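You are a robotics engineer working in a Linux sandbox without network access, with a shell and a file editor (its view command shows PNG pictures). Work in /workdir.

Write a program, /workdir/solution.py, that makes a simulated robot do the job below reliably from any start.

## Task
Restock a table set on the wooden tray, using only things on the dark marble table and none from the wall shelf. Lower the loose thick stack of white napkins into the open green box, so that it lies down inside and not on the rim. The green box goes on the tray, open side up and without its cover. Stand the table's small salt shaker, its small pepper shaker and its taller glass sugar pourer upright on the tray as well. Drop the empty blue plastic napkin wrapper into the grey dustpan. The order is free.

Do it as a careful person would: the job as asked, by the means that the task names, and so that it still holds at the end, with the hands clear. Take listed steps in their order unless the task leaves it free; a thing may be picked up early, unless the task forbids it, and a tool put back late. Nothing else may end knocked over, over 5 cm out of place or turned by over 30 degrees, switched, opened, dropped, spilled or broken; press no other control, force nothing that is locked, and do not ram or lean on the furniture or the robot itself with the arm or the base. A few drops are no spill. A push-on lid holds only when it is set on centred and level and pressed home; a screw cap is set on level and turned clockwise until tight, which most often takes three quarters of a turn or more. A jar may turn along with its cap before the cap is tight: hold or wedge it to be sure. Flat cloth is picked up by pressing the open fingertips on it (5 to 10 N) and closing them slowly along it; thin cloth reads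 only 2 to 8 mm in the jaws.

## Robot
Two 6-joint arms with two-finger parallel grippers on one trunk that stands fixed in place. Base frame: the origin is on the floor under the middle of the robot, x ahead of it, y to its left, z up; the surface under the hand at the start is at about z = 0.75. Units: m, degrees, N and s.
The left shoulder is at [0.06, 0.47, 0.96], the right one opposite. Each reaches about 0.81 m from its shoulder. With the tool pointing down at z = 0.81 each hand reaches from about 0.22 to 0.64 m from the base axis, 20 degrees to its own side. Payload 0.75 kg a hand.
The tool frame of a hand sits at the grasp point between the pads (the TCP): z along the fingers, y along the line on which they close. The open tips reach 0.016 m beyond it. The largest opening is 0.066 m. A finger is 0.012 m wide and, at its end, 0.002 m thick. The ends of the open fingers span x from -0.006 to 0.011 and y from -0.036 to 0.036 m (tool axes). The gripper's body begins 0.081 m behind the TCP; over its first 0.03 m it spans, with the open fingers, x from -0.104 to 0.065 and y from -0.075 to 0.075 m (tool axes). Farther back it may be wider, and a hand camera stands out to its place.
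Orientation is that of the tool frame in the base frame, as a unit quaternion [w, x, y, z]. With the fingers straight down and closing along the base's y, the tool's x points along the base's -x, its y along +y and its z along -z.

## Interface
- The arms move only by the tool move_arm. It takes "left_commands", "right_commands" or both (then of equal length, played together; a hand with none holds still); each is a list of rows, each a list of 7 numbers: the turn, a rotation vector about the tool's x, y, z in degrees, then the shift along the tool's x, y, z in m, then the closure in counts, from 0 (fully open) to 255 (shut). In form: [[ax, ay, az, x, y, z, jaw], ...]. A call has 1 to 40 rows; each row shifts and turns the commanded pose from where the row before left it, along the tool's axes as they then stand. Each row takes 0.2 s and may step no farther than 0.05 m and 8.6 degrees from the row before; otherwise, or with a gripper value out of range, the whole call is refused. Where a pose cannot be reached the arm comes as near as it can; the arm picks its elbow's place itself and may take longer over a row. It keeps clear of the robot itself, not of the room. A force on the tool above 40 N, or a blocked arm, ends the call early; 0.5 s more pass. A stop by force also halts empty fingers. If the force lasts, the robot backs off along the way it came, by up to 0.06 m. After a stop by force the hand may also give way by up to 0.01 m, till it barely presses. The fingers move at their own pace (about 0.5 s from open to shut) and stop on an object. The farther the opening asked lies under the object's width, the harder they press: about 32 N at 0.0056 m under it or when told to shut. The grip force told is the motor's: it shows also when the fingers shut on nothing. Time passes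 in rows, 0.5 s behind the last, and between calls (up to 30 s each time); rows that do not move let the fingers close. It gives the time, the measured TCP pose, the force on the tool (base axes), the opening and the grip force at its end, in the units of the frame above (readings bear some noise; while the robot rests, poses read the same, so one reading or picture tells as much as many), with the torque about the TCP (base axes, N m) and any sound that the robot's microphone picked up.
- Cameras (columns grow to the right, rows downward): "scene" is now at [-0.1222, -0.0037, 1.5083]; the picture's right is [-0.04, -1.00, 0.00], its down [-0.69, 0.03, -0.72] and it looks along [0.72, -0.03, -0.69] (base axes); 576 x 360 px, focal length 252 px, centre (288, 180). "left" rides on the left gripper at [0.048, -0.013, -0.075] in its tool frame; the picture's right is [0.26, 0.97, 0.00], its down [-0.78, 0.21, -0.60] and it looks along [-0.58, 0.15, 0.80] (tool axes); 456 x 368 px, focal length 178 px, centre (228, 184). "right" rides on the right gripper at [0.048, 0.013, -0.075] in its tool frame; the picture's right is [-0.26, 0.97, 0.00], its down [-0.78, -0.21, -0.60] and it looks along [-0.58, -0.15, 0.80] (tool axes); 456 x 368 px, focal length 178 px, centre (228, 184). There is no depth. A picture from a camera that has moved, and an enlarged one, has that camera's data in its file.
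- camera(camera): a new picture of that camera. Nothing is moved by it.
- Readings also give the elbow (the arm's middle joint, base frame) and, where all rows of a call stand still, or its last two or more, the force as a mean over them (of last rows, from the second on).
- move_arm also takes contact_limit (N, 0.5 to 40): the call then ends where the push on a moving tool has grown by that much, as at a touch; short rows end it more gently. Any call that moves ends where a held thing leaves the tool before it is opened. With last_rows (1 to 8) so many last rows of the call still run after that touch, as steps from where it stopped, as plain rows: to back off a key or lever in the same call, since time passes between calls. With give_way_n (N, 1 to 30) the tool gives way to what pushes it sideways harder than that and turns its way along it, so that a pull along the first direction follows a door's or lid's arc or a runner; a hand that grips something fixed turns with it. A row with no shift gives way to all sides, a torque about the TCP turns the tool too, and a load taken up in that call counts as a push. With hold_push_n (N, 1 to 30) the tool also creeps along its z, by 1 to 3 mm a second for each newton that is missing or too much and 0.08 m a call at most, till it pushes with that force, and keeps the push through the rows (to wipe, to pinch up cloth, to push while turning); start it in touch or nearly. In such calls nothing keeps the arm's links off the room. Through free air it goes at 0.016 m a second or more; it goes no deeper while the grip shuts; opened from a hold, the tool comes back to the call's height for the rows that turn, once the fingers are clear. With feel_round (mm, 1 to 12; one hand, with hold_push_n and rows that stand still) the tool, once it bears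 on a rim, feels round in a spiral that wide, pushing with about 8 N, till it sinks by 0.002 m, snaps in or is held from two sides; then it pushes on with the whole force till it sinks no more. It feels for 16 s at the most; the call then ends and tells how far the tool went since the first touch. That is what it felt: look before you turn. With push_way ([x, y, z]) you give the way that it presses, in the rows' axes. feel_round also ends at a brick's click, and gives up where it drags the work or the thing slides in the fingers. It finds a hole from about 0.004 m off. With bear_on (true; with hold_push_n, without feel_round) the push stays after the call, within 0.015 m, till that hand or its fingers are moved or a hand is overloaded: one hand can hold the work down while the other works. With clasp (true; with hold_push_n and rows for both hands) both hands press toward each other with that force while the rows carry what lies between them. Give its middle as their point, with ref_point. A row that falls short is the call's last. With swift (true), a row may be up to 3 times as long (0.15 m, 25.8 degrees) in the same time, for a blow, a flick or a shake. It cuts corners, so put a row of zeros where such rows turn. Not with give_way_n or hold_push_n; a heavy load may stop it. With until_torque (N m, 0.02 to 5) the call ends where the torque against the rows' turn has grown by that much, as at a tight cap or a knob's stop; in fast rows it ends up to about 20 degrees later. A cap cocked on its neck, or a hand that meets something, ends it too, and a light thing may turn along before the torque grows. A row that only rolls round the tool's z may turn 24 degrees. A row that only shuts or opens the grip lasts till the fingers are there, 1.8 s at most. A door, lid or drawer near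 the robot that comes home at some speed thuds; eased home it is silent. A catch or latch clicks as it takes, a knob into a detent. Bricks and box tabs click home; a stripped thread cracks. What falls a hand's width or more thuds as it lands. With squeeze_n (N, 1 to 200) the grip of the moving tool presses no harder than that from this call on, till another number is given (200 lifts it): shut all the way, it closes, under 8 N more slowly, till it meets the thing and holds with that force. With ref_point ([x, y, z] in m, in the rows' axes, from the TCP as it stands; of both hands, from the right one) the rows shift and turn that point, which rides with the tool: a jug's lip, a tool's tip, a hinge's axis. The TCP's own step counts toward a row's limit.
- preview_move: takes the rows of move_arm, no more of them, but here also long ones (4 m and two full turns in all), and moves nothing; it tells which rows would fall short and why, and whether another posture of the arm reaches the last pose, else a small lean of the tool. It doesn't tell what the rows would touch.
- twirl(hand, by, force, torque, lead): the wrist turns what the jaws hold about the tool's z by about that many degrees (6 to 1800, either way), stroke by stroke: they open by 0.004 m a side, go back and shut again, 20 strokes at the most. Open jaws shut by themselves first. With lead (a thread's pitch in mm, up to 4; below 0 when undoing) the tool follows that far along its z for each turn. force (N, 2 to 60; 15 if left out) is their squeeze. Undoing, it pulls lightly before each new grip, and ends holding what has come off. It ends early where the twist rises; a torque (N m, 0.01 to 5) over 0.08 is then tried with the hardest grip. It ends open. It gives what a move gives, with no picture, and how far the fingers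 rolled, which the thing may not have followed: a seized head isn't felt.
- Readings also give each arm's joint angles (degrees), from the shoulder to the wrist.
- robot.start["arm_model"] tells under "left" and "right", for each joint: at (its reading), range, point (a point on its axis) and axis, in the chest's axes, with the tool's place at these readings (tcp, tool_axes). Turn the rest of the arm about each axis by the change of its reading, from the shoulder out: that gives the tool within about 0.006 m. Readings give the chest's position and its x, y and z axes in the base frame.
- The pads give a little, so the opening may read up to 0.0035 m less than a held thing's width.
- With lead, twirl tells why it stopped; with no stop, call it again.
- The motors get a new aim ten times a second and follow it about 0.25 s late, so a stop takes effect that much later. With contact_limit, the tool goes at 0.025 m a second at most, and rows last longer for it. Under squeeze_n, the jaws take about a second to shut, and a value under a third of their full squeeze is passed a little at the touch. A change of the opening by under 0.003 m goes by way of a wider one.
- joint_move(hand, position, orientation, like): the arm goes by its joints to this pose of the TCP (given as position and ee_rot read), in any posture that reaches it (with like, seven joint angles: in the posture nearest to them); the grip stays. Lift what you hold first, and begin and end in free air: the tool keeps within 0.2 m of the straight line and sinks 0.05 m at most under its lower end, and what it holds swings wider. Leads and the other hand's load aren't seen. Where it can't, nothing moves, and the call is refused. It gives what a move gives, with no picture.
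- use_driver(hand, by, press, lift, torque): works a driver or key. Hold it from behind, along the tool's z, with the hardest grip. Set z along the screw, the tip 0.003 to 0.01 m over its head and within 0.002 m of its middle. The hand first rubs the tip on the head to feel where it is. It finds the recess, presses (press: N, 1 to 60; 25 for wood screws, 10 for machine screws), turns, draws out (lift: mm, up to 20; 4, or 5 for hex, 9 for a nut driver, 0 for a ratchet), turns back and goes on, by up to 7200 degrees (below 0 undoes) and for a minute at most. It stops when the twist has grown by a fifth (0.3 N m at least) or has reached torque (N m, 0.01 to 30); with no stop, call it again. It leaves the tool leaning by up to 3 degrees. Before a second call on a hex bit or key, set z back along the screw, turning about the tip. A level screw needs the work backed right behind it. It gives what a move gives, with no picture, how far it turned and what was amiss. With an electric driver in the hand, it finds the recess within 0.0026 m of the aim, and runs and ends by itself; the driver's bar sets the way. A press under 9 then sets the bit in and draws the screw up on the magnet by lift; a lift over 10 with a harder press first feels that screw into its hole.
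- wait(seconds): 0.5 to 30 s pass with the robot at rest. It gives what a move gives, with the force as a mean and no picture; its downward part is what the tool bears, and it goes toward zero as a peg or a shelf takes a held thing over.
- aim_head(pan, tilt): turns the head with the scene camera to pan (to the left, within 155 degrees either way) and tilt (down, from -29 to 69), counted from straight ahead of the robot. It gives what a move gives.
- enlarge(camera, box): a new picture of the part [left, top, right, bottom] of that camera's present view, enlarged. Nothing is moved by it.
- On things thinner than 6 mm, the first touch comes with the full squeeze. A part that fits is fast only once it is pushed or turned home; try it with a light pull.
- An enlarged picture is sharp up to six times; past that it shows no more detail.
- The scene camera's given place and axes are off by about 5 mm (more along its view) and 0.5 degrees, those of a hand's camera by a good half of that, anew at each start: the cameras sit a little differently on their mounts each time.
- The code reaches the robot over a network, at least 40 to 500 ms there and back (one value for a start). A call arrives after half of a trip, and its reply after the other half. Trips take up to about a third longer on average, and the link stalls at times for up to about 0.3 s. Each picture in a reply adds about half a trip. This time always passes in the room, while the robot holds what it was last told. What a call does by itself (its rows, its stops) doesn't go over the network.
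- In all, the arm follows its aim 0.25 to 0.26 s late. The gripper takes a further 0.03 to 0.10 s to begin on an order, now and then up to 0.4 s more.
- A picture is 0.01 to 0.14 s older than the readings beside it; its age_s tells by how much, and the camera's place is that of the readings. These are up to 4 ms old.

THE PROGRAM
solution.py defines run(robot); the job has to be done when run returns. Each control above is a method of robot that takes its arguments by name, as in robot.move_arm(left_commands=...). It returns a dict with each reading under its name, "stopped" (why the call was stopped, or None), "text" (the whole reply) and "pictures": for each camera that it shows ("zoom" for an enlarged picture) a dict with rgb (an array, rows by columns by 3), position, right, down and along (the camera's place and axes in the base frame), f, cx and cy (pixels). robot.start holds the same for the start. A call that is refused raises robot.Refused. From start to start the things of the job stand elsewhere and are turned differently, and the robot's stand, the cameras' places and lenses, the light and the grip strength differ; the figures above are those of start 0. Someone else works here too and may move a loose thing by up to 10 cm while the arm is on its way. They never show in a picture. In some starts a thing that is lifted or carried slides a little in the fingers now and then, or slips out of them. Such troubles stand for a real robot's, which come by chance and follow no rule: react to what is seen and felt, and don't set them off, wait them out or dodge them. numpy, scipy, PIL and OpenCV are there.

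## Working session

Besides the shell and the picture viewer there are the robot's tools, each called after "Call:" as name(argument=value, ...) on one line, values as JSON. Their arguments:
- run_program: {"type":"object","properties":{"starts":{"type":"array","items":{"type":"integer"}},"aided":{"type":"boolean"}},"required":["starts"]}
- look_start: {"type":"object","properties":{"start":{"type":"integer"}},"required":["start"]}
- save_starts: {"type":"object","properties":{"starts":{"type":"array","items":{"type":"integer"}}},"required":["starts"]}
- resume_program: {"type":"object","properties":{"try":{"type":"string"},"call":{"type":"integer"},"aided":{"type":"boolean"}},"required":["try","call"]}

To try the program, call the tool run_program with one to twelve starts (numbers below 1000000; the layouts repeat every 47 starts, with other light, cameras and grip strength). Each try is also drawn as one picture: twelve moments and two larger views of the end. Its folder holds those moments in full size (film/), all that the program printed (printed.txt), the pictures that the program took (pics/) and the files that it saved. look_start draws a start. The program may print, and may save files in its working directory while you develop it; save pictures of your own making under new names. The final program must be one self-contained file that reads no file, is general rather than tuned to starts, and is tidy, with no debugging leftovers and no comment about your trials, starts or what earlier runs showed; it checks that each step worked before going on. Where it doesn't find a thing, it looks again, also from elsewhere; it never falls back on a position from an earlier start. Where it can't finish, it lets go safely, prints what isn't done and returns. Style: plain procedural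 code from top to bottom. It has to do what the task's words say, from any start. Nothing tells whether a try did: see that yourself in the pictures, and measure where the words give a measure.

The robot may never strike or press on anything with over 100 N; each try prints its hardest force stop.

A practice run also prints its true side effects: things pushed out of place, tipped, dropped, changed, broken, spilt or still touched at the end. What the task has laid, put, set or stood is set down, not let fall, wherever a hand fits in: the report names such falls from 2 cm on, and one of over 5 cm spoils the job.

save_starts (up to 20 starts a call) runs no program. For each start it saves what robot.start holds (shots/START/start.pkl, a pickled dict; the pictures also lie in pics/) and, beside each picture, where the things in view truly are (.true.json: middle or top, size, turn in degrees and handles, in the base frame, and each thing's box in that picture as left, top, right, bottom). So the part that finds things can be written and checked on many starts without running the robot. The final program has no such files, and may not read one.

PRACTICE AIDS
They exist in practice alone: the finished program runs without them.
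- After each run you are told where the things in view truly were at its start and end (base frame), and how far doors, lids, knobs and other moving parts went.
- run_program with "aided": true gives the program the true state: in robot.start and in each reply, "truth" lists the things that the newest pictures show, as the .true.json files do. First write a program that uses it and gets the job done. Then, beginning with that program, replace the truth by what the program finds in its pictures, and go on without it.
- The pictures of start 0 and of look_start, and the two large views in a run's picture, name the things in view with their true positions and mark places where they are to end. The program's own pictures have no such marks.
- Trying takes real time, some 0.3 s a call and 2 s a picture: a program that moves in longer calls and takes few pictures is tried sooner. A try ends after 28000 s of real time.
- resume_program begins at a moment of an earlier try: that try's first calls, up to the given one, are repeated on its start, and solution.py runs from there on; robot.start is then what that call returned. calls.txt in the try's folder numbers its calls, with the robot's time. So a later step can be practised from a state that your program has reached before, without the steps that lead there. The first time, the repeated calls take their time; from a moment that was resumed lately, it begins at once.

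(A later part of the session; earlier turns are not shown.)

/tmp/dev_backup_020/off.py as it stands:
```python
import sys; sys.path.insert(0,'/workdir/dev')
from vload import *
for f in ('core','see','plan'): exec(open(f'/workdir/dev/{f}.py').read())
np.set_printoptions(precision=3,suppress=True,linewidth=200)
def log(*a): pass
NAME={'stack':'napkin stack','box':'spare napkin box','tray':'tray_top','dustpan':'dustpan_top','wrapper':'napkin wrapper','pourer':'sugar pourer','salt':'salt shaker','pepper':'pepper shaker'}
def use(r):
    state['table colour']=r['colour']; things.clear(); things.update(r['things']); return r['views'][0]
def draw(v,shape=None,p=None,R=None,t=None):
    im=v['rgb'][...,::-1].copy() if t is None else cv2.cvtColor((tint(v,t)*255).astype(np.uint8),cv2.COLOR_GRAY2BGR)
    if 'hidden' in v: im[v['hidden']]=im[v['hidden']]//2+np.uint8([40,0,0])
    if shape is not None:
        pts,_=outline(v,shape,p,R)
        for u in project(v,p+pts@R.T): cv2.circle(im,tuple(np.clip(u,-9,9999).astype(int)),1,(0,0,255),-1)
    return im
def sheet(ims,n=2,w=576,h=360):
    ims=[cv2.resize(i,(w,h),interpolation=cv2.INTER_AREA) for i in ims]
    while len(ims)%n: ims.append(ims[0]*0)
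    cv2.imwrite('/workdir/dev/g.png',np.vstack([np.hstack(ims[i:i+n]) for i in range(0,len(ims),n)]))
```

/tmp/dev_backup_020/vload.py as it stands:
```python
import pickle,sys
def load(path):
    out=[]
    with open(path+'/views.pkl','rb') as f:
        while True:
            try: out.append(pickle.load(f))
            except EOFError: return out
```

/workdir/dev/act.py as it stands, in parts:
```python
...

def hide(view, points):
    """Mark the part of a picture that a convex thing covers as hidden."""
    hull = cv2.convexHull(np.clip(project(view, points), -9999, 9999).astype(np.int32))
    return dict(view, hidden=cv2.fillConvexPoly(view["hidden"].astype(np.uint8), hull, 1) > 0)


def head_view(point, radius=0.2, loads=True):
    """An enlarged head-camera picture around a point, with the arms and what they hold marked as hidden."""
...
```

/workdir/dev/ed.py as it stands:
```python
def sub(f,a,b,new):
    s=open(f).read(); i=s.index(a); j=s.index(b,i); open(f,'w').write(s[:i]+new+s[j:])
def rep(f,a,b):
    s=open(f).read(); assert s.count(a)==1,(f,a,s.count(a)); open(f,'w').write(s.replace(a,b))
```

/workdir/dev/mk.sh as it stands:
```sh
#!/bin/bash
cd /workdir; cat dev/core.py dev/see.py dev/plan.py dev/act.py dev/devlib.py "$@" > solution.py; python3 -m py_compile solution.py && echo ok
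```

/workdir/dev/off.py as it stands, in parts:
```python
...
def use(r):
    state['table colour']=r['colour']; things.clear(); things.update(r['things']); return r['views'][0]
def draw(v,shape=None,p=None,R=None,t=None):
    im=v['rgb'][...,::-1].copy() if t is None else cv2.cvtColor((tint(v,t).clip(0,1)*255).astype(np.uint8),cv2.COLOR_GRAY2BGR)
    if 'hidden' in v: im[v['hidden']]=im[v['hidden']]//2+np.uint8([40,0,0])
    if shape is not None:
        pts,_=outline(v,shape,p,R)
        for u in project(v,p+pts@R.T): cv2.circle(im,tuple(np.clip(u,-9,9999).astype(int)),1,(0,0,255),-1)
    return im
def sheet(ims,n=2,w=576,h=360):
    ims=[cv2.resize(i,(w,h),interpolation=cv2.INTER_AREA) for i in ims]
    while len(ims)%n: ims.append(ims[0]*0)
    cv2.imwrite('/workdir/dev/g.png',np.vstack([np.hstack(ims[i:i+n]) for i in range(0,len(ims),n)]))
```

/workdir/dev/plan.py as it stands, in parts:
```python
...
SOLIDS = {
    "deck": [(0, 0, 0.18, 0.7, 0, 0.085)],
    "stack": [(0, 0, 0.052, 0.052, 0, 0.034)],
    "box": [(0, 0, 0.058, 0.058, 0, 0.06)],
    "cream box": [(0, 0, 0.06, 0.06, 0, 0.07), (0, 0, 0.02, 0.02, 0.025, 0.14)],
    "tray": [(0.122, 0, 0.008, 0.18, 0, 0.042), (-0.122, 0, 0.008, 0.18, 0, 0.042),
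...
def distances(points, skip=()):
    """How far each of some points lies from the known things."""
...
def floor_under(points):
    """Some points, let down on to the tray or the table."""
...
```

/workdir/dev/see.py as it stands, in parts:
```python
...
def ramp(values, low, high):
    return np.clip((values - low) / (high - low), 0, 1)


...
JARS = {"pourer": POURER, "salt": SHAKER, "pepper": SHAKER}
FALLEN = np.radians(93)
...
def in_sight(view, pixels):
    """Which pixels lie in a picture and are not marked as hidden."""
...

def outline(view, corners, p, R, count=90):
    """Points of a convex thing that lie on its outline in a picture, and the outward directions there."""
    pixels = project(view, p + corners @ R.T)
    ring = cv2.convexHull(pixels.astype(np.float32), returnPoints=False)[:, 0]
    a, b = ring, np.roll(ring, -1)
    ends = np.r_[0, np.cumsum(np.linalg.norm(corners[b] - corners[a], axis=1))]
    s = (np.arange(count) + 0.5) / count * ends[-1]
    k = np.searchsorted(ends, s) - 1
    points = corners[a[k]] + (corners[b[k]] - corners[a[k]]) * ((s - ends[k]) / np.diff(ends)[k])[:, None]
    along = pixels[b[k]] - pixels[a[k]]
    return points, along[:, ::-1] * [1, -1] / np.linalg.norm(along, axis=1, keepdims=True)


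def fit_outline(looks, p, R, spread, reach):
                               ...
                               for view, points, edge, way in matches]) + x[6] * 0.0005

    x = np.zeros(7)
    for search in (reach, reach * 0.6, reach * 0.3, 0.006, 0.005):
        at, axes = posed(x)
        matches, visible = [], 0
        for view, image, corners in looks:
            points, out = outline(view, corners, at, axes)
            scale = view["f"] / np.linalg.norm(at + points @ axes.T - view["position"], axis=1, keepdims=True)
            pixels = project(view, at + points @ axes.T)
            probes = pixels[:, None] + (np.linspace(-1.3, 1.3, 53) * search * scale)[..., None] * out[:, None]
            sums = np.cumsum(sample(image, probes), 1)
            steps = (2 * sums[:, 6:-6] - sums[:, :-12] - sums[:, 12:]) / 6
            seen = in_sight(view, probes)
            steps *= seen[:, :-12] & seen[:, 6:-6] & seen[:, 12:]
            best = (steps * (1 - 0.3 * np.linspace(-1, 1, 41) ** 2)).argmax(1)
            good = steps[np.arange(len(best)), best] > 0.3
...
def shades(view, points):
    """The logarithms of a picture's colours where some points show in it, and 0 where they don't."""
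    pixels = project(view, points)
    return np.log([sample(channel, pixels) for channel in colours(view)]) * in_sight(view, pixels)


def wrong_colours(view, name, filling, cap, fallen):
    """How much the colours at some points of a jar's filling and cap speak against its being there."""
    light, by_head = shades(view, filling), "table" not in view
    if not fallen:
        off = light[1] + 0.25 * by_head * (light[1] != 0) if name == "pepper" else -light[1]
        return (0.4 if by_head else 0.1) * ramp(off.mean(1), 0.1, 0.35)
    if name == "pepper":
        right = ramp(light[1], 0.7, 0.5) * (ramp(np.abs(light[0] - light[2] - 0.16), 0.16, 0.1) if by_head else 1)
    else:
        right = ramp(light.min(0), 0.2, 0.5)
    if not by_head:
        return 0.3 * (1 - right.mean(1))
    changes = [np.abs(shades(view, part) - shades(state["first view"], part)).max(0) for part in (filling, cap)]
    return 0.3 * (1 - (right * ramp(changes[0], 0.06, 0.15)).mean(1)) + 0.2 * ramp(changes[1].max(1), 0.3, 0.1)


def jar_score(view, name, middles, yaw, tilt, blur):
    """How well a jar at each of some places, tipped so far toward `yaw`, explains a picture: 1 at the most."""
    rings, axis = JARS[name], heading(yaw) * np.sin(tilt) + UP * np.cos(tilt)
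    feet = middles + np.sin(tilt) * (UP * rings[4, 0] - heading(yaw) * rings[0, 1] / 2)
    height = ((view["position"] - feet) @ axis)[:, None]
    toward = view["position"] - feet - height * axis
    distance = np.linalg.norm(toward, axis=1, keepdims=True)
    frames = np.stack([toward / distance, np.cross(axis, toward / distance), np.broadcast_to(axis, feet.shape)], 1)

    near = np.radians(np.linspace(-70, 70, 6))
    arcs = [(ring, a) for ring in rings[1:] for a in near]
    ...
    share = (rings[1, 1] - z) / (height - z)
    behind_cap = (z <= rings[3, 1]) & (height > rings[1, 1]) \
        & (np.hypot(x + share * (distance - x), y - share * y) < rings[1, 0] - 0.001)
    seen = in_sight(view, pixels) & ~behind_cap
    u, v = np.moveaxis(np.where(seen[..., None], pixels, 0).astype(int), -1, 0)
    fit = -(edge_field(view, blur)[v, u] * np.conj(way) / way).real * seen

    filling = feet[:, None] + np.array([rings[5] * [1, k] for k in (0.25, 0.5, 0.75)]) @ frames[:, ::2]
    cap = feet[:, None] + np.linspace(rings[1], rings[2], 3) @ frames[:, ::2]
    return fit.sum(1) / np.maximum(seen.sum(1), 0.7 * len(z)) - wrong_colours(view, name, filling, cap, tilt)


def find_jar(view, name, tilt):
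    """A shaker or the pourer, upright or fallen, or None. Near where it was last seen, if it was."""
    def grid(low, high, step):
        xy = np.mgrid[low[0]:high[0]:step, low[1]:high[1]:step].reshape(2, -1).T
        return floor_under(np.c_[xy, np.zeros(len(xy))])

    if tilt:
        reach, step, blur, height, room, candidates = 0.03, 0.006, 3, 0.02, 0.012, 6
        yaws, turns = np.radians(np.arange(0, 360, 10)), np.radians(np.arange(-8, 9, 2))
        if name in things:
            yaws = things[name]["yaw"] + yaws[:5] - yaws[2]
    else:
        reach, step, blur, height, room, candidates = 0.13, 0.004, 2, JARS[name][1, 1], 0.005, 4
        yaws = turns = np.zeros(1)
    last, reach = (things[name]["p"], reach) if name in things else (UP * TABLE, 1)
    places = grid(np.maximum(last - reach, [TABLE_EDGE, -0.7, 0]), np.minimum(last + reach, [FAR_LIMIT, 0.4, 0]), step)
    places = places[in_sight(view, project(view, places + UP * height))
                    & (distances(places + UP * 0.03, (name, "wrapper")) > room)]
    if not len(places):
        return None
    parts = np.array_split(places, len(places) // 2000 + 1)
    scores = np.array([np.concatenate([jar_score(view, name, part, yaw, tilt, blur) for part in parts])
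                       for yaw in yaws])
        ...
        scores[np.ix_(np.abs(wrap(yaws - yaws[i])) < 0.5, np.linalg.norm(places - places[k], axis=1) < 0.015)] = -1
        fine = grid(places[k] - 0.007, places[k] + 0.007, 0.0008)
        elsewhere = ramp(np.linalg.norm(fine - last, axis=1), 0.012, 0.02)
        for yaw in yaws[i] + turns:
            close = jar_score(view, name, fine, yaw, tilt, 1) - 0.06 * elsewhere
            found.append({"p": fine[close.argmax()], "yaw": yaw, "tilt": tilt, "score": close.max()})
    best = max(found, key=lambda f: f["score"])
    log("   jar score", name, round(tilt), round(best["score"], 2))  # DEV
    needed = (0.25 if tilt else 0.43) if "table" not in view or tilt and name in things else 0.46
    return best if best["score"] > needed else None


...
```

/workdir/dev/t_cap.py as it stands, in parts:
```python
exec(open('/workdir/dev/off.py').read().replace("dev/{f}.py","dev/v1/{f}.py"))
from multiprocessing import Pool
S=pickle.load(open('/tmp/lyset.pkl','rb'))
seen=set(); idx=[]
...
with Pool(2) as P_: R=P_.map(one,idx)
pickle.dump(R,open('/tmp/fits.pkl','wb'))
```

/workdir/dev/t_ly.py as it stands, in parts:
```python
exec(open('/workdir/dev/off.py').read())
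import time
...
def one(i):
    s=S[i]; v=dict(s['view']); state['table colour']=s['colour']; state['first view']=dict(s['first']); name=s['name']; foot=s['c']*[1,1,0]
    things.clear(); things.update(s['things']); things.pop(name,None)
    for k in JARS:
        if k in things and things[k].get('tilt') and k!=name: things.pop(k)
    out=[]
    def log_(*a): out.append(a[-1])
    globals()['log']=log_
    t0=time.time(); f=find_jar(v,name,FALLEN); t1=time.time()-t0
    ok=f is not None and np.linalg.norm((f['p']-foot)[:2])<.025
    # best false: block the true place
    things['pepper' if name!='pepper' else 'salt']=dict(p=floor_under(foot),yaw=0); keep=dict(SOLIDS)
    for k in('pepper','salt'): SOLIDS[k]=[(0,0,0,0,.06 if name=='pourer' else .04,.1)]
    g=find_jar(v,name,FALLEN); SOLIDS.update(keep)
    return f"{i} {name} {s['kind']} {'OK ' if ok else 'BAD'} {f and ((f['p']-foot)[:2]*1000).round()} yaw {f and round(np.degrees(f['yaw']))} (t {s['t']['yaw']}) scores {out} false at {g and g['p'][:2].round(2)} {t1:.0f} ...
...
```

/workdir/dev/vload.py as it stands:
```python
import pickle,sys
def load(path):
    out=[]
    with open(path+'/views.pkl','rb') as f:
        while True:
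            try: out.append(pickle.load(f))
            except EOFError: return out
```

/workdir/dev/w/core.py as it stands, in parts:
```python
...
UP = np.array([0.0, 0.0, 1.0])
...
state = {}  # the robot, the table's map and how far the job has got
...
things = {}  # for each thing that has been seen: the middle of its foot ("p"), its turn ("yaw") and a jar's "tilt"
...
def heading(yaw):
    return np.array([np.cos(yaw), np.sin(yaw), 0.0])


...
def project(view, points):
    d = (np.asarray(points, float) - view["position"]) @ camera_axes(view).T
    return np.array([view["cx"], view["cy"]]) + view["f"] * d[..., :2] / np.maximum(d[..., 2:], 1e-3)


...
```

```bash
cd /workdir; python3 dev/t_ly.py > /tmp/ly_v1.txt 2>&1; python3 - <<'E'
import sys; sys.path.insert(0,'/workdir/dev')
from ed import *
f='dev/see.py'
sub(f,'    if not by_head:\n        return 0.3','\n\ndef jar_score(','''    gleam = shades(view, cap)[2]
    if by_head:
        right *= ramp(np.abs(light - shades(state["first view"], filling)).max(0), 0.06, 0.15)
        gleam -= np.maximum(shades(state["first view"], cap)[2] - 0.1, 0)
    gleam = np.sort(np.where(in_sight(view, project(view, cap)), gleam, 0.35))[:, -3:].mean(1)
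    return 0.3 * (1 - right.mean(1)) + 0.2 * ramp(gleam, 0.45, 0.25)
''')
rep(f,'''    cap = feet[:, None] + np.linspace(rings[1], rings[2], 3) @ frames[:, ::2]
''','''    band = [r * heading(a) + UP * h for r, h in np.linspace(rings[1], rings[2], 3) for a in np.linspace(-0.9, 0.9, 5)]
    cap = feet[:, None] + np.array(band) @ frames
''')
rep(f,'''    """How much the colours at some points of a jar's filling and cap speak against its being there."""
''','''    """How much the colours at some points of a jar's filling and cap speak against its being there.

    A fallen jar's cap gleams somewhere on its band, and neither it nor the filling was there in the first view."""
''')
E
python3 dev/t_ly.py > /tmp/ly_v2.txt 2>&1; paste -d'\n' /tmp/ly_v1.txt /tmp/ly_v2.txt | cut -c1-130
```

```text
0 pourer head OK  [-4. -3.] yaw 100 (t 12.0) scores [np.float64(0.44), np.float64(0.16)] false at None 4s
0 pourer head OK  [-4. -3.] yaw 100 (t 12.0) scores [np.float64(0.44), np.float64(-0.02)] false at None 5s
8 pourer head OK  [ 4. -6.] yaw 92 (t 179.0) scores [np.float64(0.41), np.float64(0.17)] false at None 5s
8 pourer head OK  [ 4. -6.] yaw 92 (t 179.0) scores [np.float64(0.41), np.float64(0.01)] false at None 5s
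9 pourer head OK  [ 7. -6.] yaw 92 (t 179.0) scores [np.float64(0.39), np.float64(0.18)] false at None 4s
9 pourer head OK  [ 7. -6.] yaw 92 (t 179.0) scores [np.float64(0.39), np.float64(-0.01)] false at None 5s
11 pourer head OK  [  7. -10.] yaw 86 (t -178.0) scores [np.float64(0.39), np.float64(0.05)] false at None 3s
11 pourer head OK  [  7. -10.] yaw 86 (t -178.0) scores [np.float64(0.39), np.float64(0.1)] false at None 5s
15 salt head OK  [ 6. -7.] yaw 202 (t -63.0) scores [np.float64(0.59), np.float64(0.22)] false at None 4s
15 salt head OK  [ 6. -7.] yaw 202 (t -63.0) scores [np.float64(0.59), np.float64(0.22)] false at None 5s
19 pourer head OK  [ 3. 11.] yaw 272 (t -11.0) scores [np.float64(0.48), np.float64(0.25)] false at None 4s
19 pourer head OK  [ 3. 11.] yaw 272 (t -11.0) scores [np.float64(0.48), np.float64(0.07)] false at None 6s
23 salt head OK  [-5.  9.] yaw 218 (t -53.0) scores [np.float64(0.5), np.float64(0.2)] false at None 4s
23 salt head OK  [-5.  9.] yaw 218 (t -53.0) scores [np.float64(0.5), np.float64(0.16)] false at None 5s
31 pepper head OK  [-3.  9.] yaw 176 (t -95.0) scores [np.float64(0.55), np.float64(0.21)] false at None 3s
31 pepper head OK  [-3.  9.] yaw 176 (t -95.0) scores [np.float64(0.55), np.float64(0.17)] false at None 4s
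40 pepper head OK  [-2.  9.] yaw 188 (t -68.0) scores [np.float64(0.55), np.float64(0.14)] false at None 3s
40 pepper head OK  [-2.  9.] yaw 188 (t -68.0) scores [np.float64(0.55), np.float64(-0.02)] false at None 4s
64 salt head OK  [-2.  0.] yaw 82 (t -128.0) scores [np.float64(0.43), np.float64(0.22)] false at None 3s
64 salt head OK  [-2.  0.] yaw 82 (t -128.0) scores [np.float64(0.43), np.float64(0.18)] false at None 4s
68 pepper head OK  [3. 7.] yaw 256 (t 167.0) scores [np.float64(0.27), np.float64(0.25)] false at [ 0.52 -0.1 ] 4s
68 pepper head OK  [3. 7.] yaw 256 (t 167.0) scores [np.float64(0.27), np.float64(0.25)] false at [ 0.52 -0.1 ] 5s
73 salt head OK  [ 4. -5.] yaw 236 (t -22.0) scores [np.float64(0.46), np.float64(0.01)] false at None 4s
73 salt head OK  [ 4. -5.] yaw 236 (t -22.0) scores [np.float64(0.46), np.float64(-0.09)] false at None 5s
78 pepper head OK  [ 7. -7.] yaw 0 (t 89.0) scores [np.float64(0.43), np.float64(0.19)] false at None 4s
78 pepper head OK  [ 7. -7.] yaw 0 (t 89.0) scores [np.float64(0.43), np.float64(0.19)] false at None 5s
82 pepper head OK  [ 6. -7.] yaw 342 (t 73.0) scores [np.float64(0.46), np.float64(0.25)] false at None 6s
82 pepper head OK  [ 6. -7.] yaw 342 (t 73.0) scores [np.float64(0.46), np.float64(0.17)] false at None 6s
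86 pourer head OK  [ 7. 12.] yaw 180 (t 89.0) scores [np.float64(0.59), np.float64(0.26)] false at [ 0.64 -0.57] 4s
86 pourer head OK  [10. 11.] yaw 182 (t 89.0) scores [np.float64(0.55), np.float64(0.23)] false at None 5s
87 pourer head OK  [ 8. 11.] yaw 180 (t 89.0) scores [np.float64(0.55), np.float64(0.18)] false at None 4s
87 pourer head OK  [12. 12.] yaw 184 (t 89.0) scores [np.float64(0.51), np.float64(0.06)] false at None 5s
89 salt head OK  [ 2. 11.] yaw 128 (t 37.0) scores [np.float64(0.53), np.float64(0.16)] false at None 4s
89 salt head OK  [ 2. 11.] yaw 128 (t 37.0) scores [np.float64(0.53), np.float64(0.15)] false at None 5s
95 pepper head OK  [ 1. 11.] yaw 202 (t 109.0) scores [np.float64(0.33), np.float64(0.25)] false at None 4s
95 pepper head OK  [ 1. 11.] yaw 202 (t 109.0) scores [np.float64(0.33), np.float64(0.25)] false at None 5s
107 pourer head OK  [-5.  7.] yaw 182 (t 79.0) scores [np.float64(0.48), np.float64(0.21)] false at None 4s
107 pourer head OK  [2. 7.] yaw 178 (t 79.0) scores [np.float64(0.43), np.float64(0.1)] false at None 5s
112 salt head OK  [2. 1.] yaw 138 (t -136.0) scores [np.float64(0.56), np.float64(0.25)] false at [ 0.62 -0.1 ] 4s
112 salt head OK  [2. 1.] yaw 138 (t -136.0) scores [np.float64(0.56), np.float64(0.23)] false at None 5s
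124 salt head OK  [ 5. -4.] yaw 230 (t -36.0) scores [np.float64(0.52), np.float64(0.02)] false at None 3s
124 salt head OK  [ 5. -4.] yaw 230 (t -36.0) scores [np.float64(0.52), np.float64(-0.01)] false at None 4s
128 salt head OK  [ 4. -4.] yaw 230 (t -33.0) scores [np.float64(0.5), np.float64(-0.01)] false at None 2s
128 salt head OK  [ 4. -4.] yaw 230 (t -33.0) scores [np.float64(0.5), np.float64(-0.02)] false at None 3s
132 salt head OK  [ 8. -6.] yaw 230 (t -35.0) scores [np.float64(0.47), np.float64(0.0)] false at None 2s
132 salt head OK  [ 8. -6.] yaw 230 (t -35.0) scores [np.float64(0.47), np.float64(-0.07)] false at None 3s
136 salt head OK  [ 8. -5.] yaw 230 (t -35.0) scores [np.float64(0.52), np.float64(0.05)] false at None 2s
136 salt head OK  [ 8. -5.] yaw 230 (t -35.0) scores [np.float64(0.52), np.float64(-0.08)] false at None 4s
140 pourer head OK  [ 3. 11.] yaw 246 (t -129.0) scores [np.float64(0.43), np.float64(0.26)] false at [ 0.38 -0.31] 4s
140 pourer head OK  [ 3. 11.] yaw 246 (t -129.0) scores [np.float64(0.43), np.float64(0.21)] false at None 5s
144 salt head OK  [1. 9.] yaw 130 (t -138.0) scores [np.float64(0.38), np.float64(0.32)] false at [ 0.43 -0.28] 3s
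144 salt head OK  [1. 9.] yaw 130 (t -138.0) scores [np.float64(0.38), np.float64(0.15)] false at None 4s
150 salt head OK  [3. 9.] yaw 122 (t -148.0) scores [np.float64(0.48), np.float64(0.35)] false at [ 0.43 -0.28] 4s
150 salt head OK  [3. 9.] yaw 122 (t -148.0) scores [np.float64(0.48), np.float64(0.17)] false at None 4s
154 salt head OK  [3. 9.] yaw 122 (t -149.0) scores [np.float64(0.55), np.float64(0.32)] false at [ 0.43 -0.28] 4s
154 salt head OK  [3. 9.] yaw 122 (t -149.0) scores [np.float64(0.55), np.float64(0.13)] false at None 4s
158 pepper head OK  [-4.  8.] yaw 178 (t 104.0) scores [np.float64(0.51), np.float64(0.29)] false at [ 0.62 -0.17] 4s
158 pepper head OK  [-4.  8.] yaw 178 (t 104.0) scores [np.float64(0.51), np.float64(0.29)] false at [ 0.62 -0.17] 4s
162 pepper head OK  [-3.  9.] yaw 178 (t 105.0) scores [np.float64(0.52), np.float64(0.18)] false at None 4s
162 pepper head OK  [-3.  9.] yaw 178 (t 105.0) scores [np.float64(0.52), np.float64(0.03)] false at None 4s
170 salt head OK  [-1. -3.] yaw 124 (t 55.0) scores [np.float64(0.55), np.float64(0.24)] false at None 3s
170 salt head OK  [-1. -3.] yaw 124 (t 55.0) scores [np.float64(0.55), np.float64(-0.02)] false at None 4s
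178 pepper head OK  [4. 5.] yaw 294 (t 25.0) scores [np.float64(0.46), np.float64(0.19)] false at None 4s
178 pepper head OK  [4. 5.] yaw 294 (t 25.0) scores [np.float64(0.46), np.float64(0.08)] false at None 4s
237 pepper head OK  [-4.  1.] yaw 176 (t -93.0) scores [np.float64(0.59), np.float64(0.28)] false at [ 0.57 -0.21] 4s
237 pepper head OK  [-4.  1.] yaw 176 (t -93.0) scores [np.float64(0.59), np.float64(0.28)] false at [ 0.57 -0.21] 4s
240 pepper head BAD [-17. -21.] yaw 252 (t -26.0) scores [np.float64(0.3), np.float64(0.29)] false at [ 0.67 -0.16] 5s
240 pepper head BAD None yaw None (t -26.0) scores [np.float64(0.25), np.float64(0.28)] false at [ 0.66 -0.18] 6s
```

```bash
cd /workdir; cat > dev/t_cap3.py <<'E'
exec(open('/workdir/dev/off.py').read())
S=pickle.load(open('/tmp/lyset.pkl','rb')); R=pickle.load(open('/tmp/fits.pkl','rb'))
wc=wrong_colours; got={}
def wrong_colours(view,name,filling,cap,fallen):
    got.update(f=filling,c=cap,w=wc(view,name,filling,cap,fallen)); return got['w']
ims=[]
for r in R:
    s=S[r['i']]
    if s['kind']!='head' or s['name']!='pepper': continue
    v=dict(s['view']); state['table colour']=s['colour']; state['first view']=f=dict(s['first'])
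    sc=jar_score(v,'pepper',r['true'][0][None],r['true'][1],FALLEN,1)[0]
    l=shades(v,got['f'])[:,0]; l0=shades(f,got['f'])[:,0]
    print(r['i'],f"edge {sc+got['w'][0]:.2f} pen {got['w'][0]:.2f}",'g',l[1].round(2),'r-b',(l[0]-l[2]).round(2),'chg',np.abs(l-l0).max(0).round(2),'first r-b',(l0[0]-l0[2]).round(2), v['rgb'].shape[:2])
    im=v['rgb'][...,::-1].copy(); u=project(v,s['c']).astype(int); rr=int(.085*v['f']/np.linalg.norm(s['c']-v['position']))
    im=cv2.copyMakeBorder(im,rr,rr,rr,rr,0)[max(u[1],0):u[1]+2*rr,max(u[0],0):u[0]+2*rr].copy(); im=cv2.resize(im,(250,250)); cv2.putText(im,str(r['i']),(2,14),0,.5,(0,255,255)); ims.append(im)
for i,p in((68,[.52,-.1]),(158,[.62,-.17]),(237,[.57,-.21]),(240,[.66,-.18])):
    s=S[i]; v=dict(s['view']); state['table colour']=s['colour']; state['first view']=f=dict(s['first'])
    things.clear(); things.update(s['things']); things.pop('pepper',None)
    g=np.mgrid[-.012:.012:.001,-.012:.012:.001].reshape(2,-1).T+p; P=floor_under(np.c_[g,0*g[:,0]]); yaws=np.radians(np.arange(0,360,4))
    sc=np.array([jar_score(v,'pepper',P,y,FALLEN,1) for y in yaws]); a,k=np.unravel_index(sc.argmax(),sc.shape)
    jar_score(v,'pepper',P[k][None],yaws[a],FALLEN,1); l=shades(v,got['f'])[:,0]; l0=shades(f,got['f'])[:,0]
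    print('F',i,f"edge {sc.max()+got['w'][0]:.2f} pen {got['w'][0]:.2f}",'g',l[1].round(2),'r-b',(l[0]-l[2]).round(2),'chg',np.abs(l-l0).max(0).round(2),'room of cap',distances(got['c'][0],('tray',)).min().round(3))
    im=v['rgb'][...,::-1].copy(); uu=project(v,P[k]+UP*.02+np.outer([-.04,.04],heading(yaws[a]))).astype(int); cv2.arrowedLine(im,tuple(uu[0]),tuple(uu[1]),(0,0,255),1)
    u=project(v,P[k]).astype(int); rr=int(.11*v['f']/np.linalg.norm(P[k]-v['position']))
    im=cv2.copyMakeBorder(im,rr,rr,rr,rr,0)[max(u[1],0):u[1]+2*rr,max(u[0],0):u[0]+2*rr].copy(); im=cv2.resize(im,(250,250)); cv2.putText(im,'F'+str(i),(2,14),0,.5,(0,255,255)); ims.append(im)
sheet(ims,6,250,250)
E
python3 dev/t_cap3.py
```

```text
31 edge 0.58 pen 0.00 g [0.18 0.14 0.09] r-b [0.1  0.13 0.12] chg [0.36 0.31 0.43] first r-b [0.67 0.72 0.71] (360, 576)
40 edge 0.58 pen 0.00 g [0.26 0.26 0.24] r-b [0.14 0.13 0.14] chg [0.36 0.35 0.34] first r-b [0.65 0.64 0.7 ] (360, 576)
52 edge 0.58 pen 0.00 g [0.18 0.22 0.22] r-b [0.22 0.14 0.13] chg [0.31 0.39 0.33] first r-b [0.69 0.65 0.72] (360, 576)
68 edge 0.28 pen 0.00 g [0.29 0.36 0.08] r-b [0.12 0.12 0.17] chg [0.66 0.35 0.18] first r-b [0.08 0.03 0.03] (360, 576)
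78 edge 0.49 pen 0.00 g [0.05 0.23 0.21] r-b [0.13 0.1  0.1 ] chg [0.53 0.41 0.4 ] first r-b [0.65 0.62 0.66] (360, 576)
82 edge 0.51 pen 0.00 g [0.18 0.24 0.15] r-b [0.11 0.15 0.12] chg [0.43 0.37 0.49] first r-b [0.62 0.64 0.66] (360, 576)
85 edge 0.46 pen 0.00 g [0.12 0.23 0.13] r-b [0.13 0.15 0.13] chg [0.49 0.39 0.51] first r-b [0.62 0.64 0.66] (360, 576)
95 edge 0.36 pen 0.00 g [0.2  0.35 0.2 ] r-b [0.1  0.09 0.07] chg [0.32 0.26 0.39] first r-b [-0.01 -0.   -0.  ] (360, 576)
106 edge 0.33 pen 0.00 g [0.25 0.3  0.31] r-b [0.15 0.14 0.14] chg [0.46 0.37 0.3 ] first r-b [-0.02  0.01  0.02] (360, 576)
158 edge 0.51 pen 0.00 g [0.26 0.27 0.28] r-b [0.12 0.13 0.1 ] chg [0.75 0.83 0.75] first r-b [ 0.03 -0.02 -0.03] (360, 576)
178 edge 0.53 pen 0.00 g [0.4  0.27 0.21] r-b [0.15 0.13 0.14] chg [0.38 0.36 0.3 ] first r-b [-0.   -0.06 -0.04] (360, 576)
237 edge 0.61 pen 0.00 g [ 0.11  0.32 -0.06] r-b [0.11 0.13 0.1 ] chg [0.75 0.71 0.2 ] first r-b [0.05 0.03 0.01] (360, 576)
240 edge 0.29 pen 0.00 g [0.37 0.24 0.09] r-b [0.1  0.07 0.06] chg [0.56 0.39 0.22] first r-b [-0.04 -0.    0.05] (360, 576)
254 edge 0.25 pen 0.01 g [0.29 0.16 0.19] r-b [0.07 0.06 0.07] chg [0.45 0.29 0.35] first r-b [-0.03 -0.    0.04] (360, 576)
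F 68 edge 0.31 pen 0.00 g [0.41 0.36 0.18] r-b [0.13 0.12 0.09] chg [0.38 0.32 0.37] room of cap -0.019
F 158 edge 0.44 pen 0.10 g [-0.1   0.23  0.1 ] r-b [-0.07  0.17  0.14] chg [0.69 0.28 0.36] room of cap -0.01
F 237 edge 0.43 pen 0.10 g [0.48 0.31 0.11] r-b [-0.12  0.07  0.16] chg [0.87 0.6  0.37] room of cap -0.009
F 240 edge 0.34 pen 0.00 g [0.49 0.4  0.15] r-b [0.09 0.11 0.11] chg [0.67 0.46 0.41] room of cap -0.021
```

View /workdir/dev/g.png

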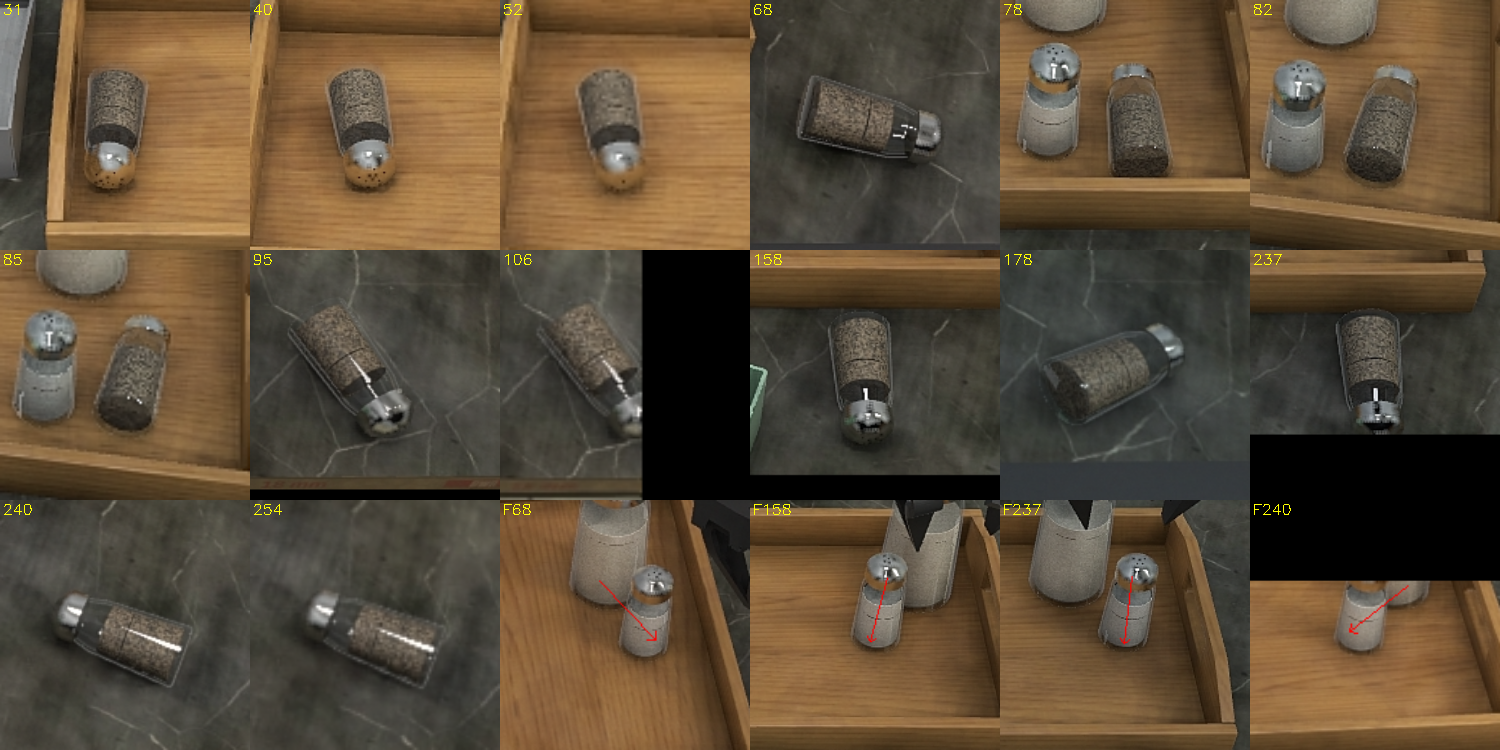

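```bash
cd /workdir; cat > dev/t_cap4.py <<'E'
src=open('/workdir/dev/off.py').read(); exec(src)
code=open('/workdir/dev/see.py').read(); a=code.index('def jar_score'); b=code.index('def find_jar')
got={}
exec(code[a:b].replace("    return fit.sum(1)","    got.update(px=pixels,fit=fit,seen=seen)\n    return fit.sum(1)"))
S=pickle.load(open('/tmp/lyset.pkl','rb')); R=pickle.load(open('/tmp/fits.pkl','rb'))
ims=[]
for r in R:
    s=S[r['i']]
    if r['i'] not in (68,95,240,178,158,64): continue
    v=dict(s['view']); state['table colour']=s['colour']; state['first view']=f=dict(s['first'])
    g=np.mgrid[-.005:.005:.0005,-.005:.005:.0005].reshape(2,-1).T; P=r['true'][0]+np.c_[g,0*g[:,0]]; yaws=r['true'][1]+np.radians(np.arange(-6,7,1.5))
    sc=np.array([jar_score(v,s['name'],P,y,FALLEN,1) for y in yaws]); a,k=np.unravel_index(sc.argmax(),sc.shape)
    jar_score(v,s['name'],P[k][None],yaws[a],FALLEN,1)
    u=project(v,s['c']).astype(int); rr=int(.06*v['f']/np.linalg.norm(s['c']-v['position'])); z=500/(2*rr)
    im=cv2.copyMakeBorder(v['rgb'][...,::-1].copy(),rr,rr,rr,rr,0)[u[1]:u[1]+2*rr,u[0]:u[0]+2*rr].copy(); im=cv2.resize(im,(500,500),interpolation=cv2.INTER_CUBIC)
    for p,ft,se in zip(got['px'][0],got['fit'][0],got['seen'][0]):
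        if se: cv2.circle(im,tuple(((p-u+rr)*z).astype(int)),3,(0,int(255*np.clip(ft*1.5,0,1)),int(255*np.clip(1-ft*1.5,0,1))),-1)
    cv2.putText(im,f"{r['i']} {sc.max():.2f}",(2,20),0,.7,(0,255,255)); ims.append(im)
sheet(ims,3,500,500)
E
python3 dev/t_cap4.py
```

```text
(no output)
```

View /workdir/dev/g.png

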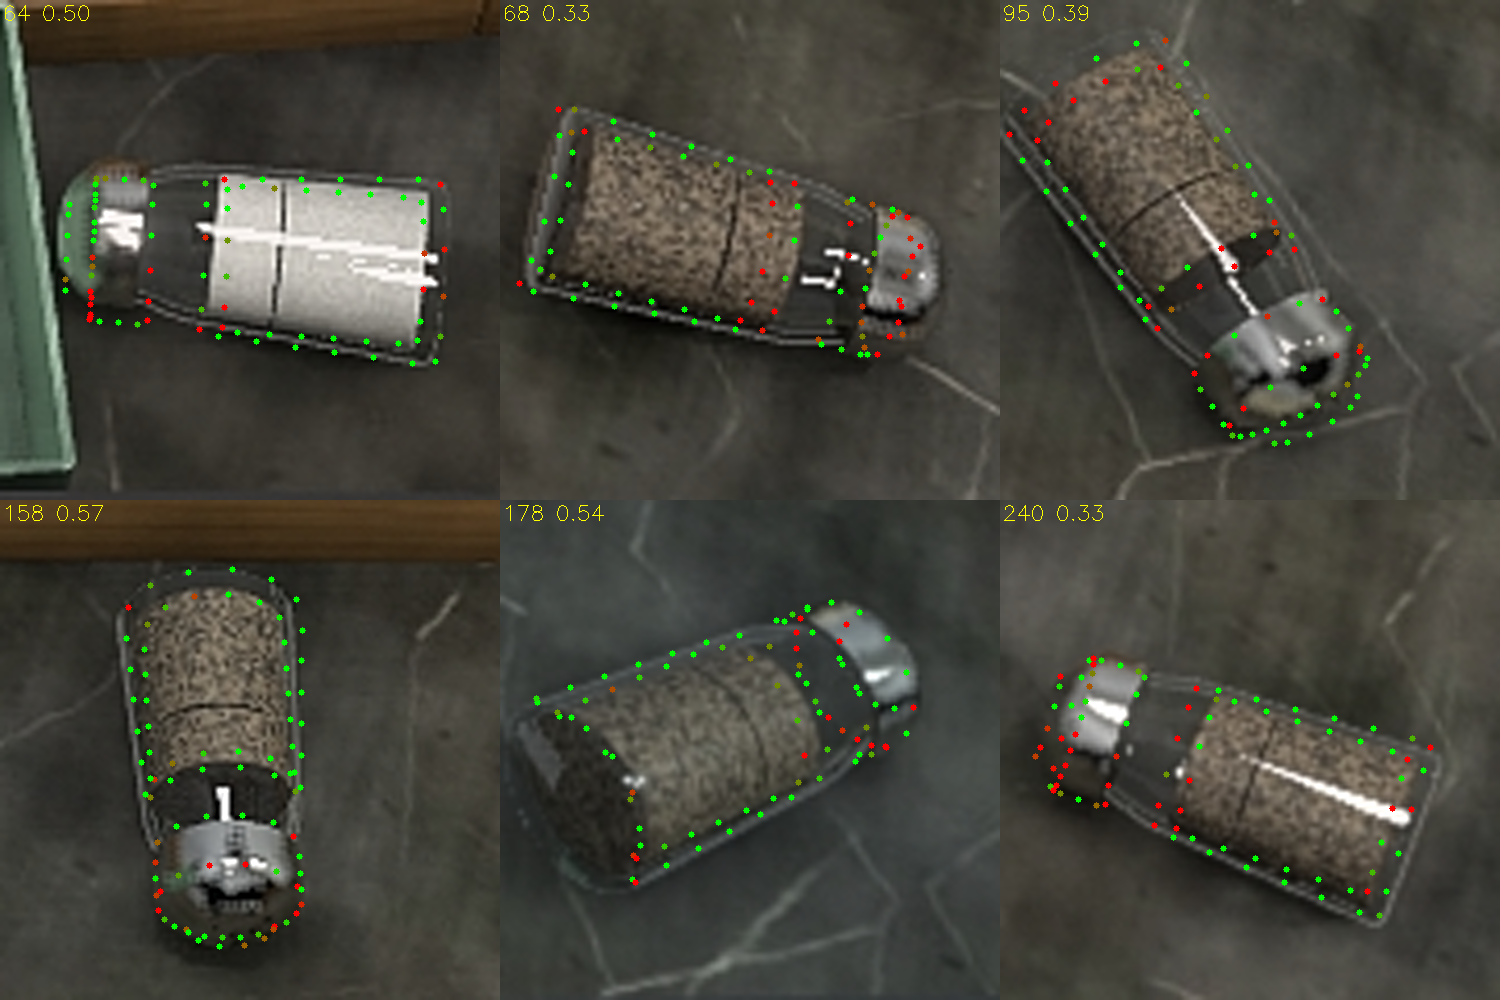

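```bash
cd /workdir; python3 - <<'E'
import sys; sys.path.insert(0,'/workdir/dev')
from ed import *
h='''def hide(view, points):
    """Mark the part of a picture that a convex thing covers as hidden."""
    hull = cv2.convexHull(np.clip(project(view, points), -9999, 9999).astype(np.int32))
    return dict(view, hidden=cv2.fillConvexPoly(view["hidden"].astype(np.uint8), hull, 1) > 0)


'''
rep('dev/act.py',h,'')
f='dev/see.py'
rep(f,'def outline(view, corners',h+'def outline(view, corners')
rep(f,'''            yaws = things[name]["yaw"] + yaws[:5] - yaws[2]
''','''            yaws = things[name]["yaw"] + yaws[:5] - yaws[2]
        for other, rings in JARS.items():
            if other != name and other in things and not things[other]["tilt"]:
                view = hide(view, things[other]["p"] + [r * heading(a) + UP * h for r, h in rings for a in range(19)])
'''.replace('things[other]["tilt"]','things[other].get("tilt")'))
rep(f,'(0.25 if tilt else 0.43)','(0.2 if tilt else 0.43)')
rep(f,'return 0.3 * (1 - right.mean(1)) + 0.2 * ramp(gleam','return 0.4 * (1 - right.mean(1)) + 0.2 * ramp(gleam')
s=open('dev/t_ly.py').read()
s=s.replace("    things['pepper' if name!='pepper' else 'salt']=dict(p=floor_under(foot),yaw=0); keep=dict(SOLIDS)\n    for k in('pepper','salt'): SOLIDS[k]=[(0,0,0,0,.06 if name=='pourer' else .04,.1)]","    things['blk']=dict(p=floor_under(foot),yaw=0); keep=dict(SOLIDS); SOLIDS['blk']=[(0,0,0,0,.06 if name=='pourer' else .04,.1)]").replace("out.append(a[-1])","out.append(float(a[-1]))")
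open('dev/t_ly.py','w').write(s)
E
python3 dev/t_ly.py 2>&1 | cut -c1-130
```

```text
0 pourer head OK  [-6. -1.] yaw 102 (t 12.0) scores [0.46, -0.04] false at None 5s
8 pourer head OK  [ 4. -6.] yaw 92 (t 179.0) scores [0.41, 0.01] false at None 5s
9 pourer head OK  [ 7. -6.] yaw 92 (t 179.0) scores [0.39, -0.01] false at None 5s
11 pourer head OK  [  7. -10.] yaw 86 (t -178.0) scores [0.39, 0.1] false at None 4s
15 salt head OK  [ 6. -7.] yaw 202 (t -63.0) scores [0.59, 0.22] false at [0.44 0.11] 5s
19 pourer head OK  [ 3. 11.] yaw 272 (t -11.0) scores [0.48, 0.04] false at None 6s
23 salt head OK  [-5.  9.] yaw 218 (t -53.0) scores [0.5, 0.16] false at None 5s
31 pepper head OK  [-3.  9.] yaw 176 (t -95.0) scores [0.55, 0.12] false at None 4s
40 pepper head OK  [-2.  9.] yaw 188 (t -68.0) scores [0.55, -0.04] false at None 3s
64 salt head OK  [-2.  0.] yaw 82 (t -128.0) scores [0.43, -0.02] false at None 4s
68 pepper head OK  [3. 7.] yaw 256 (t 167.0) scores [0.27, 0.16] false at None 5s
73 salt head OK  [ 4. -5.] yaw 236 (t -22.0) scores [0.46, -0.09] false at None 5s
78 pepper head OK  [ 7. -7.] yaw 0 (t 89.0) scores [0.43, 0.04] false at None 5s
82 pepper head OK  [ 6. -7.] yaw 342 (t 73.0) scores [0.46, 0.11] false at None 6s
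86 pourer head BAD [ 238. -312.] yaw 176 (t 89.0) scores [0.23, 0.23] false at [ 0.6  -0.57] 5s
87 pourer head BAD None yaw None (t 89.0) scores [0.17, 0.06] false at None 5s
89 salt head OK  [ 2. 11.] yaw 128 (t 37.0) scores [0.53, 0.11] false at None 5s
95 pepper head OK  [ 1. 11.] yaw 202 (t 109.0) scores [0.33, 0.24] false at [ 0.34 -0.2 ] 6s
107 pourer head OK  [2. 7.] yaw 178 (t 79.0) scores [0.43, 0.1] false at None 5s
112 salt head OK  [2. 1.] yaw 138 (t -136.0) scores [0.56, 0.01] false at None 5s
124 salt head OK  [ 5. -4.] yaw 230 (t -36.0) scores [0.52, -0.11] false at None 3s
128 salt head OK  [ 4. -4.] yaw 230 (t -33.0) scores [0.5, -0.12] false at None 3s
132 salt head OK  [ 8. -6.] yaw 230 (t -35.0) scores [0.47, -0.14] false at None 3s
136 salt head OK  [ 8. -5.] yaw 230 (t -35.0) scores [0.52, -0.19] false at None 3s
140 pourer head OK  [ 3. 11.] yaw 246 (t -129.0) scores [0.43, 0.23] false at [ 0.39 -0.31] 5s
144 salt head OK  [1. 9.] yaw 130 (t -138.0) scores [0.38, -0.03] false at None 4s
150 salt head OK  [3. 9.] yaw 122 (t -148.0) scores [0.48, -0.02] false at None 5s
154 salt head OK  [3. 9.] yaw 122 (t -149.0) scores [0.55, 0.02] false at None 4s
158 pepper head OK  [-4.  8.] yaw 178 (t 104.0) scores [0.51, 0.03] false at None 5s
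162 pepper head OK  [-3.  9.] yaw 178 (t 105.0) scores [0.52, 0.03] false at None 5s
170 salt head OK  [-1. -3.] yaw 124 (t 55.0) scores [0.55, 0.09] false at None 5s
178 pepper head OK  [4. 5.] yaw 294 (t 25.0) scores [0.46, 0.08] false at None 4s
237 pepper head OK  [-4.  1.] yaw 176 (t -93.0) scores [0.59, -0.0] false at None 4s
240 pepper head BAD None yaw None (t -26.0) scores [0.17, -0.01] false at None 6s
```

```bash
cd /workdir; python3 - <<'E'
exec(open('/workdir/dev/off.py').read())
S=pickle.load(open('/tmp/lyset.pkl','rb')); ims=[]
for i,name in((86,'pourer'),(87,'pourer'),(240,'pepper'),(15,'salt')):
    s=S[i]; v=dict(s['view']); print(i,s['run'],s['n'],s['tag'],v['rgb'].shape,{k:(t['p'].round(3),t.get('tilt')) for k,t in s['things'].items() if k in JARS})
    for o,rings in JARS.items():
        if o!=name and o in s['things'] and not s['things'][o].get('tilt'): v=hide(v,s['things'][o]['p']+[r*heading(a)+UP*h for r,h in rings for a in range(19)])
    ims.append(draw(v))
sheet(ims,2,760,400)
E
```

```text
86 027_start18 42 spot pourer (360, 576, 3) {'salt': (array([ 0.347, -0.209,  0.75 ]), 0), 'pepper': (array([ 0.405, -0.277,  0.75 ]), 0), 'pourer': (array([ 0.538, -0.246,  0.759]), None)}
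87 027_start18 44 spot pourer (360, 576, 3) {'salt': (array([ 0.347, -0.209,  0.75 ]), 0), 'pepper': (array([ 0.405, -0.277,  0.75 ]), 0)}
240 047_start27 128 spot pepper (360, 576, 3) {'pourer': (array([ 0.718, -0.196,  0.759]), 0), 'salt': (array([ 0.643, -0.16 ,  0.759]), 0), 'pepper': (array([ 0.381, -0.245,  0.75 ]), None)}
15 022_start17 213 spot salt (360, 576, 3) {'pepper': (array([ 0.281, -0.189,  0.75 ]), 0), 'pourer': (array([ 0.773, -0.606,  0.75 ]), np.float64(1.6231562043547265)), 'salt': (array([ 0.543, -0.062,  0.759]), None)}
```

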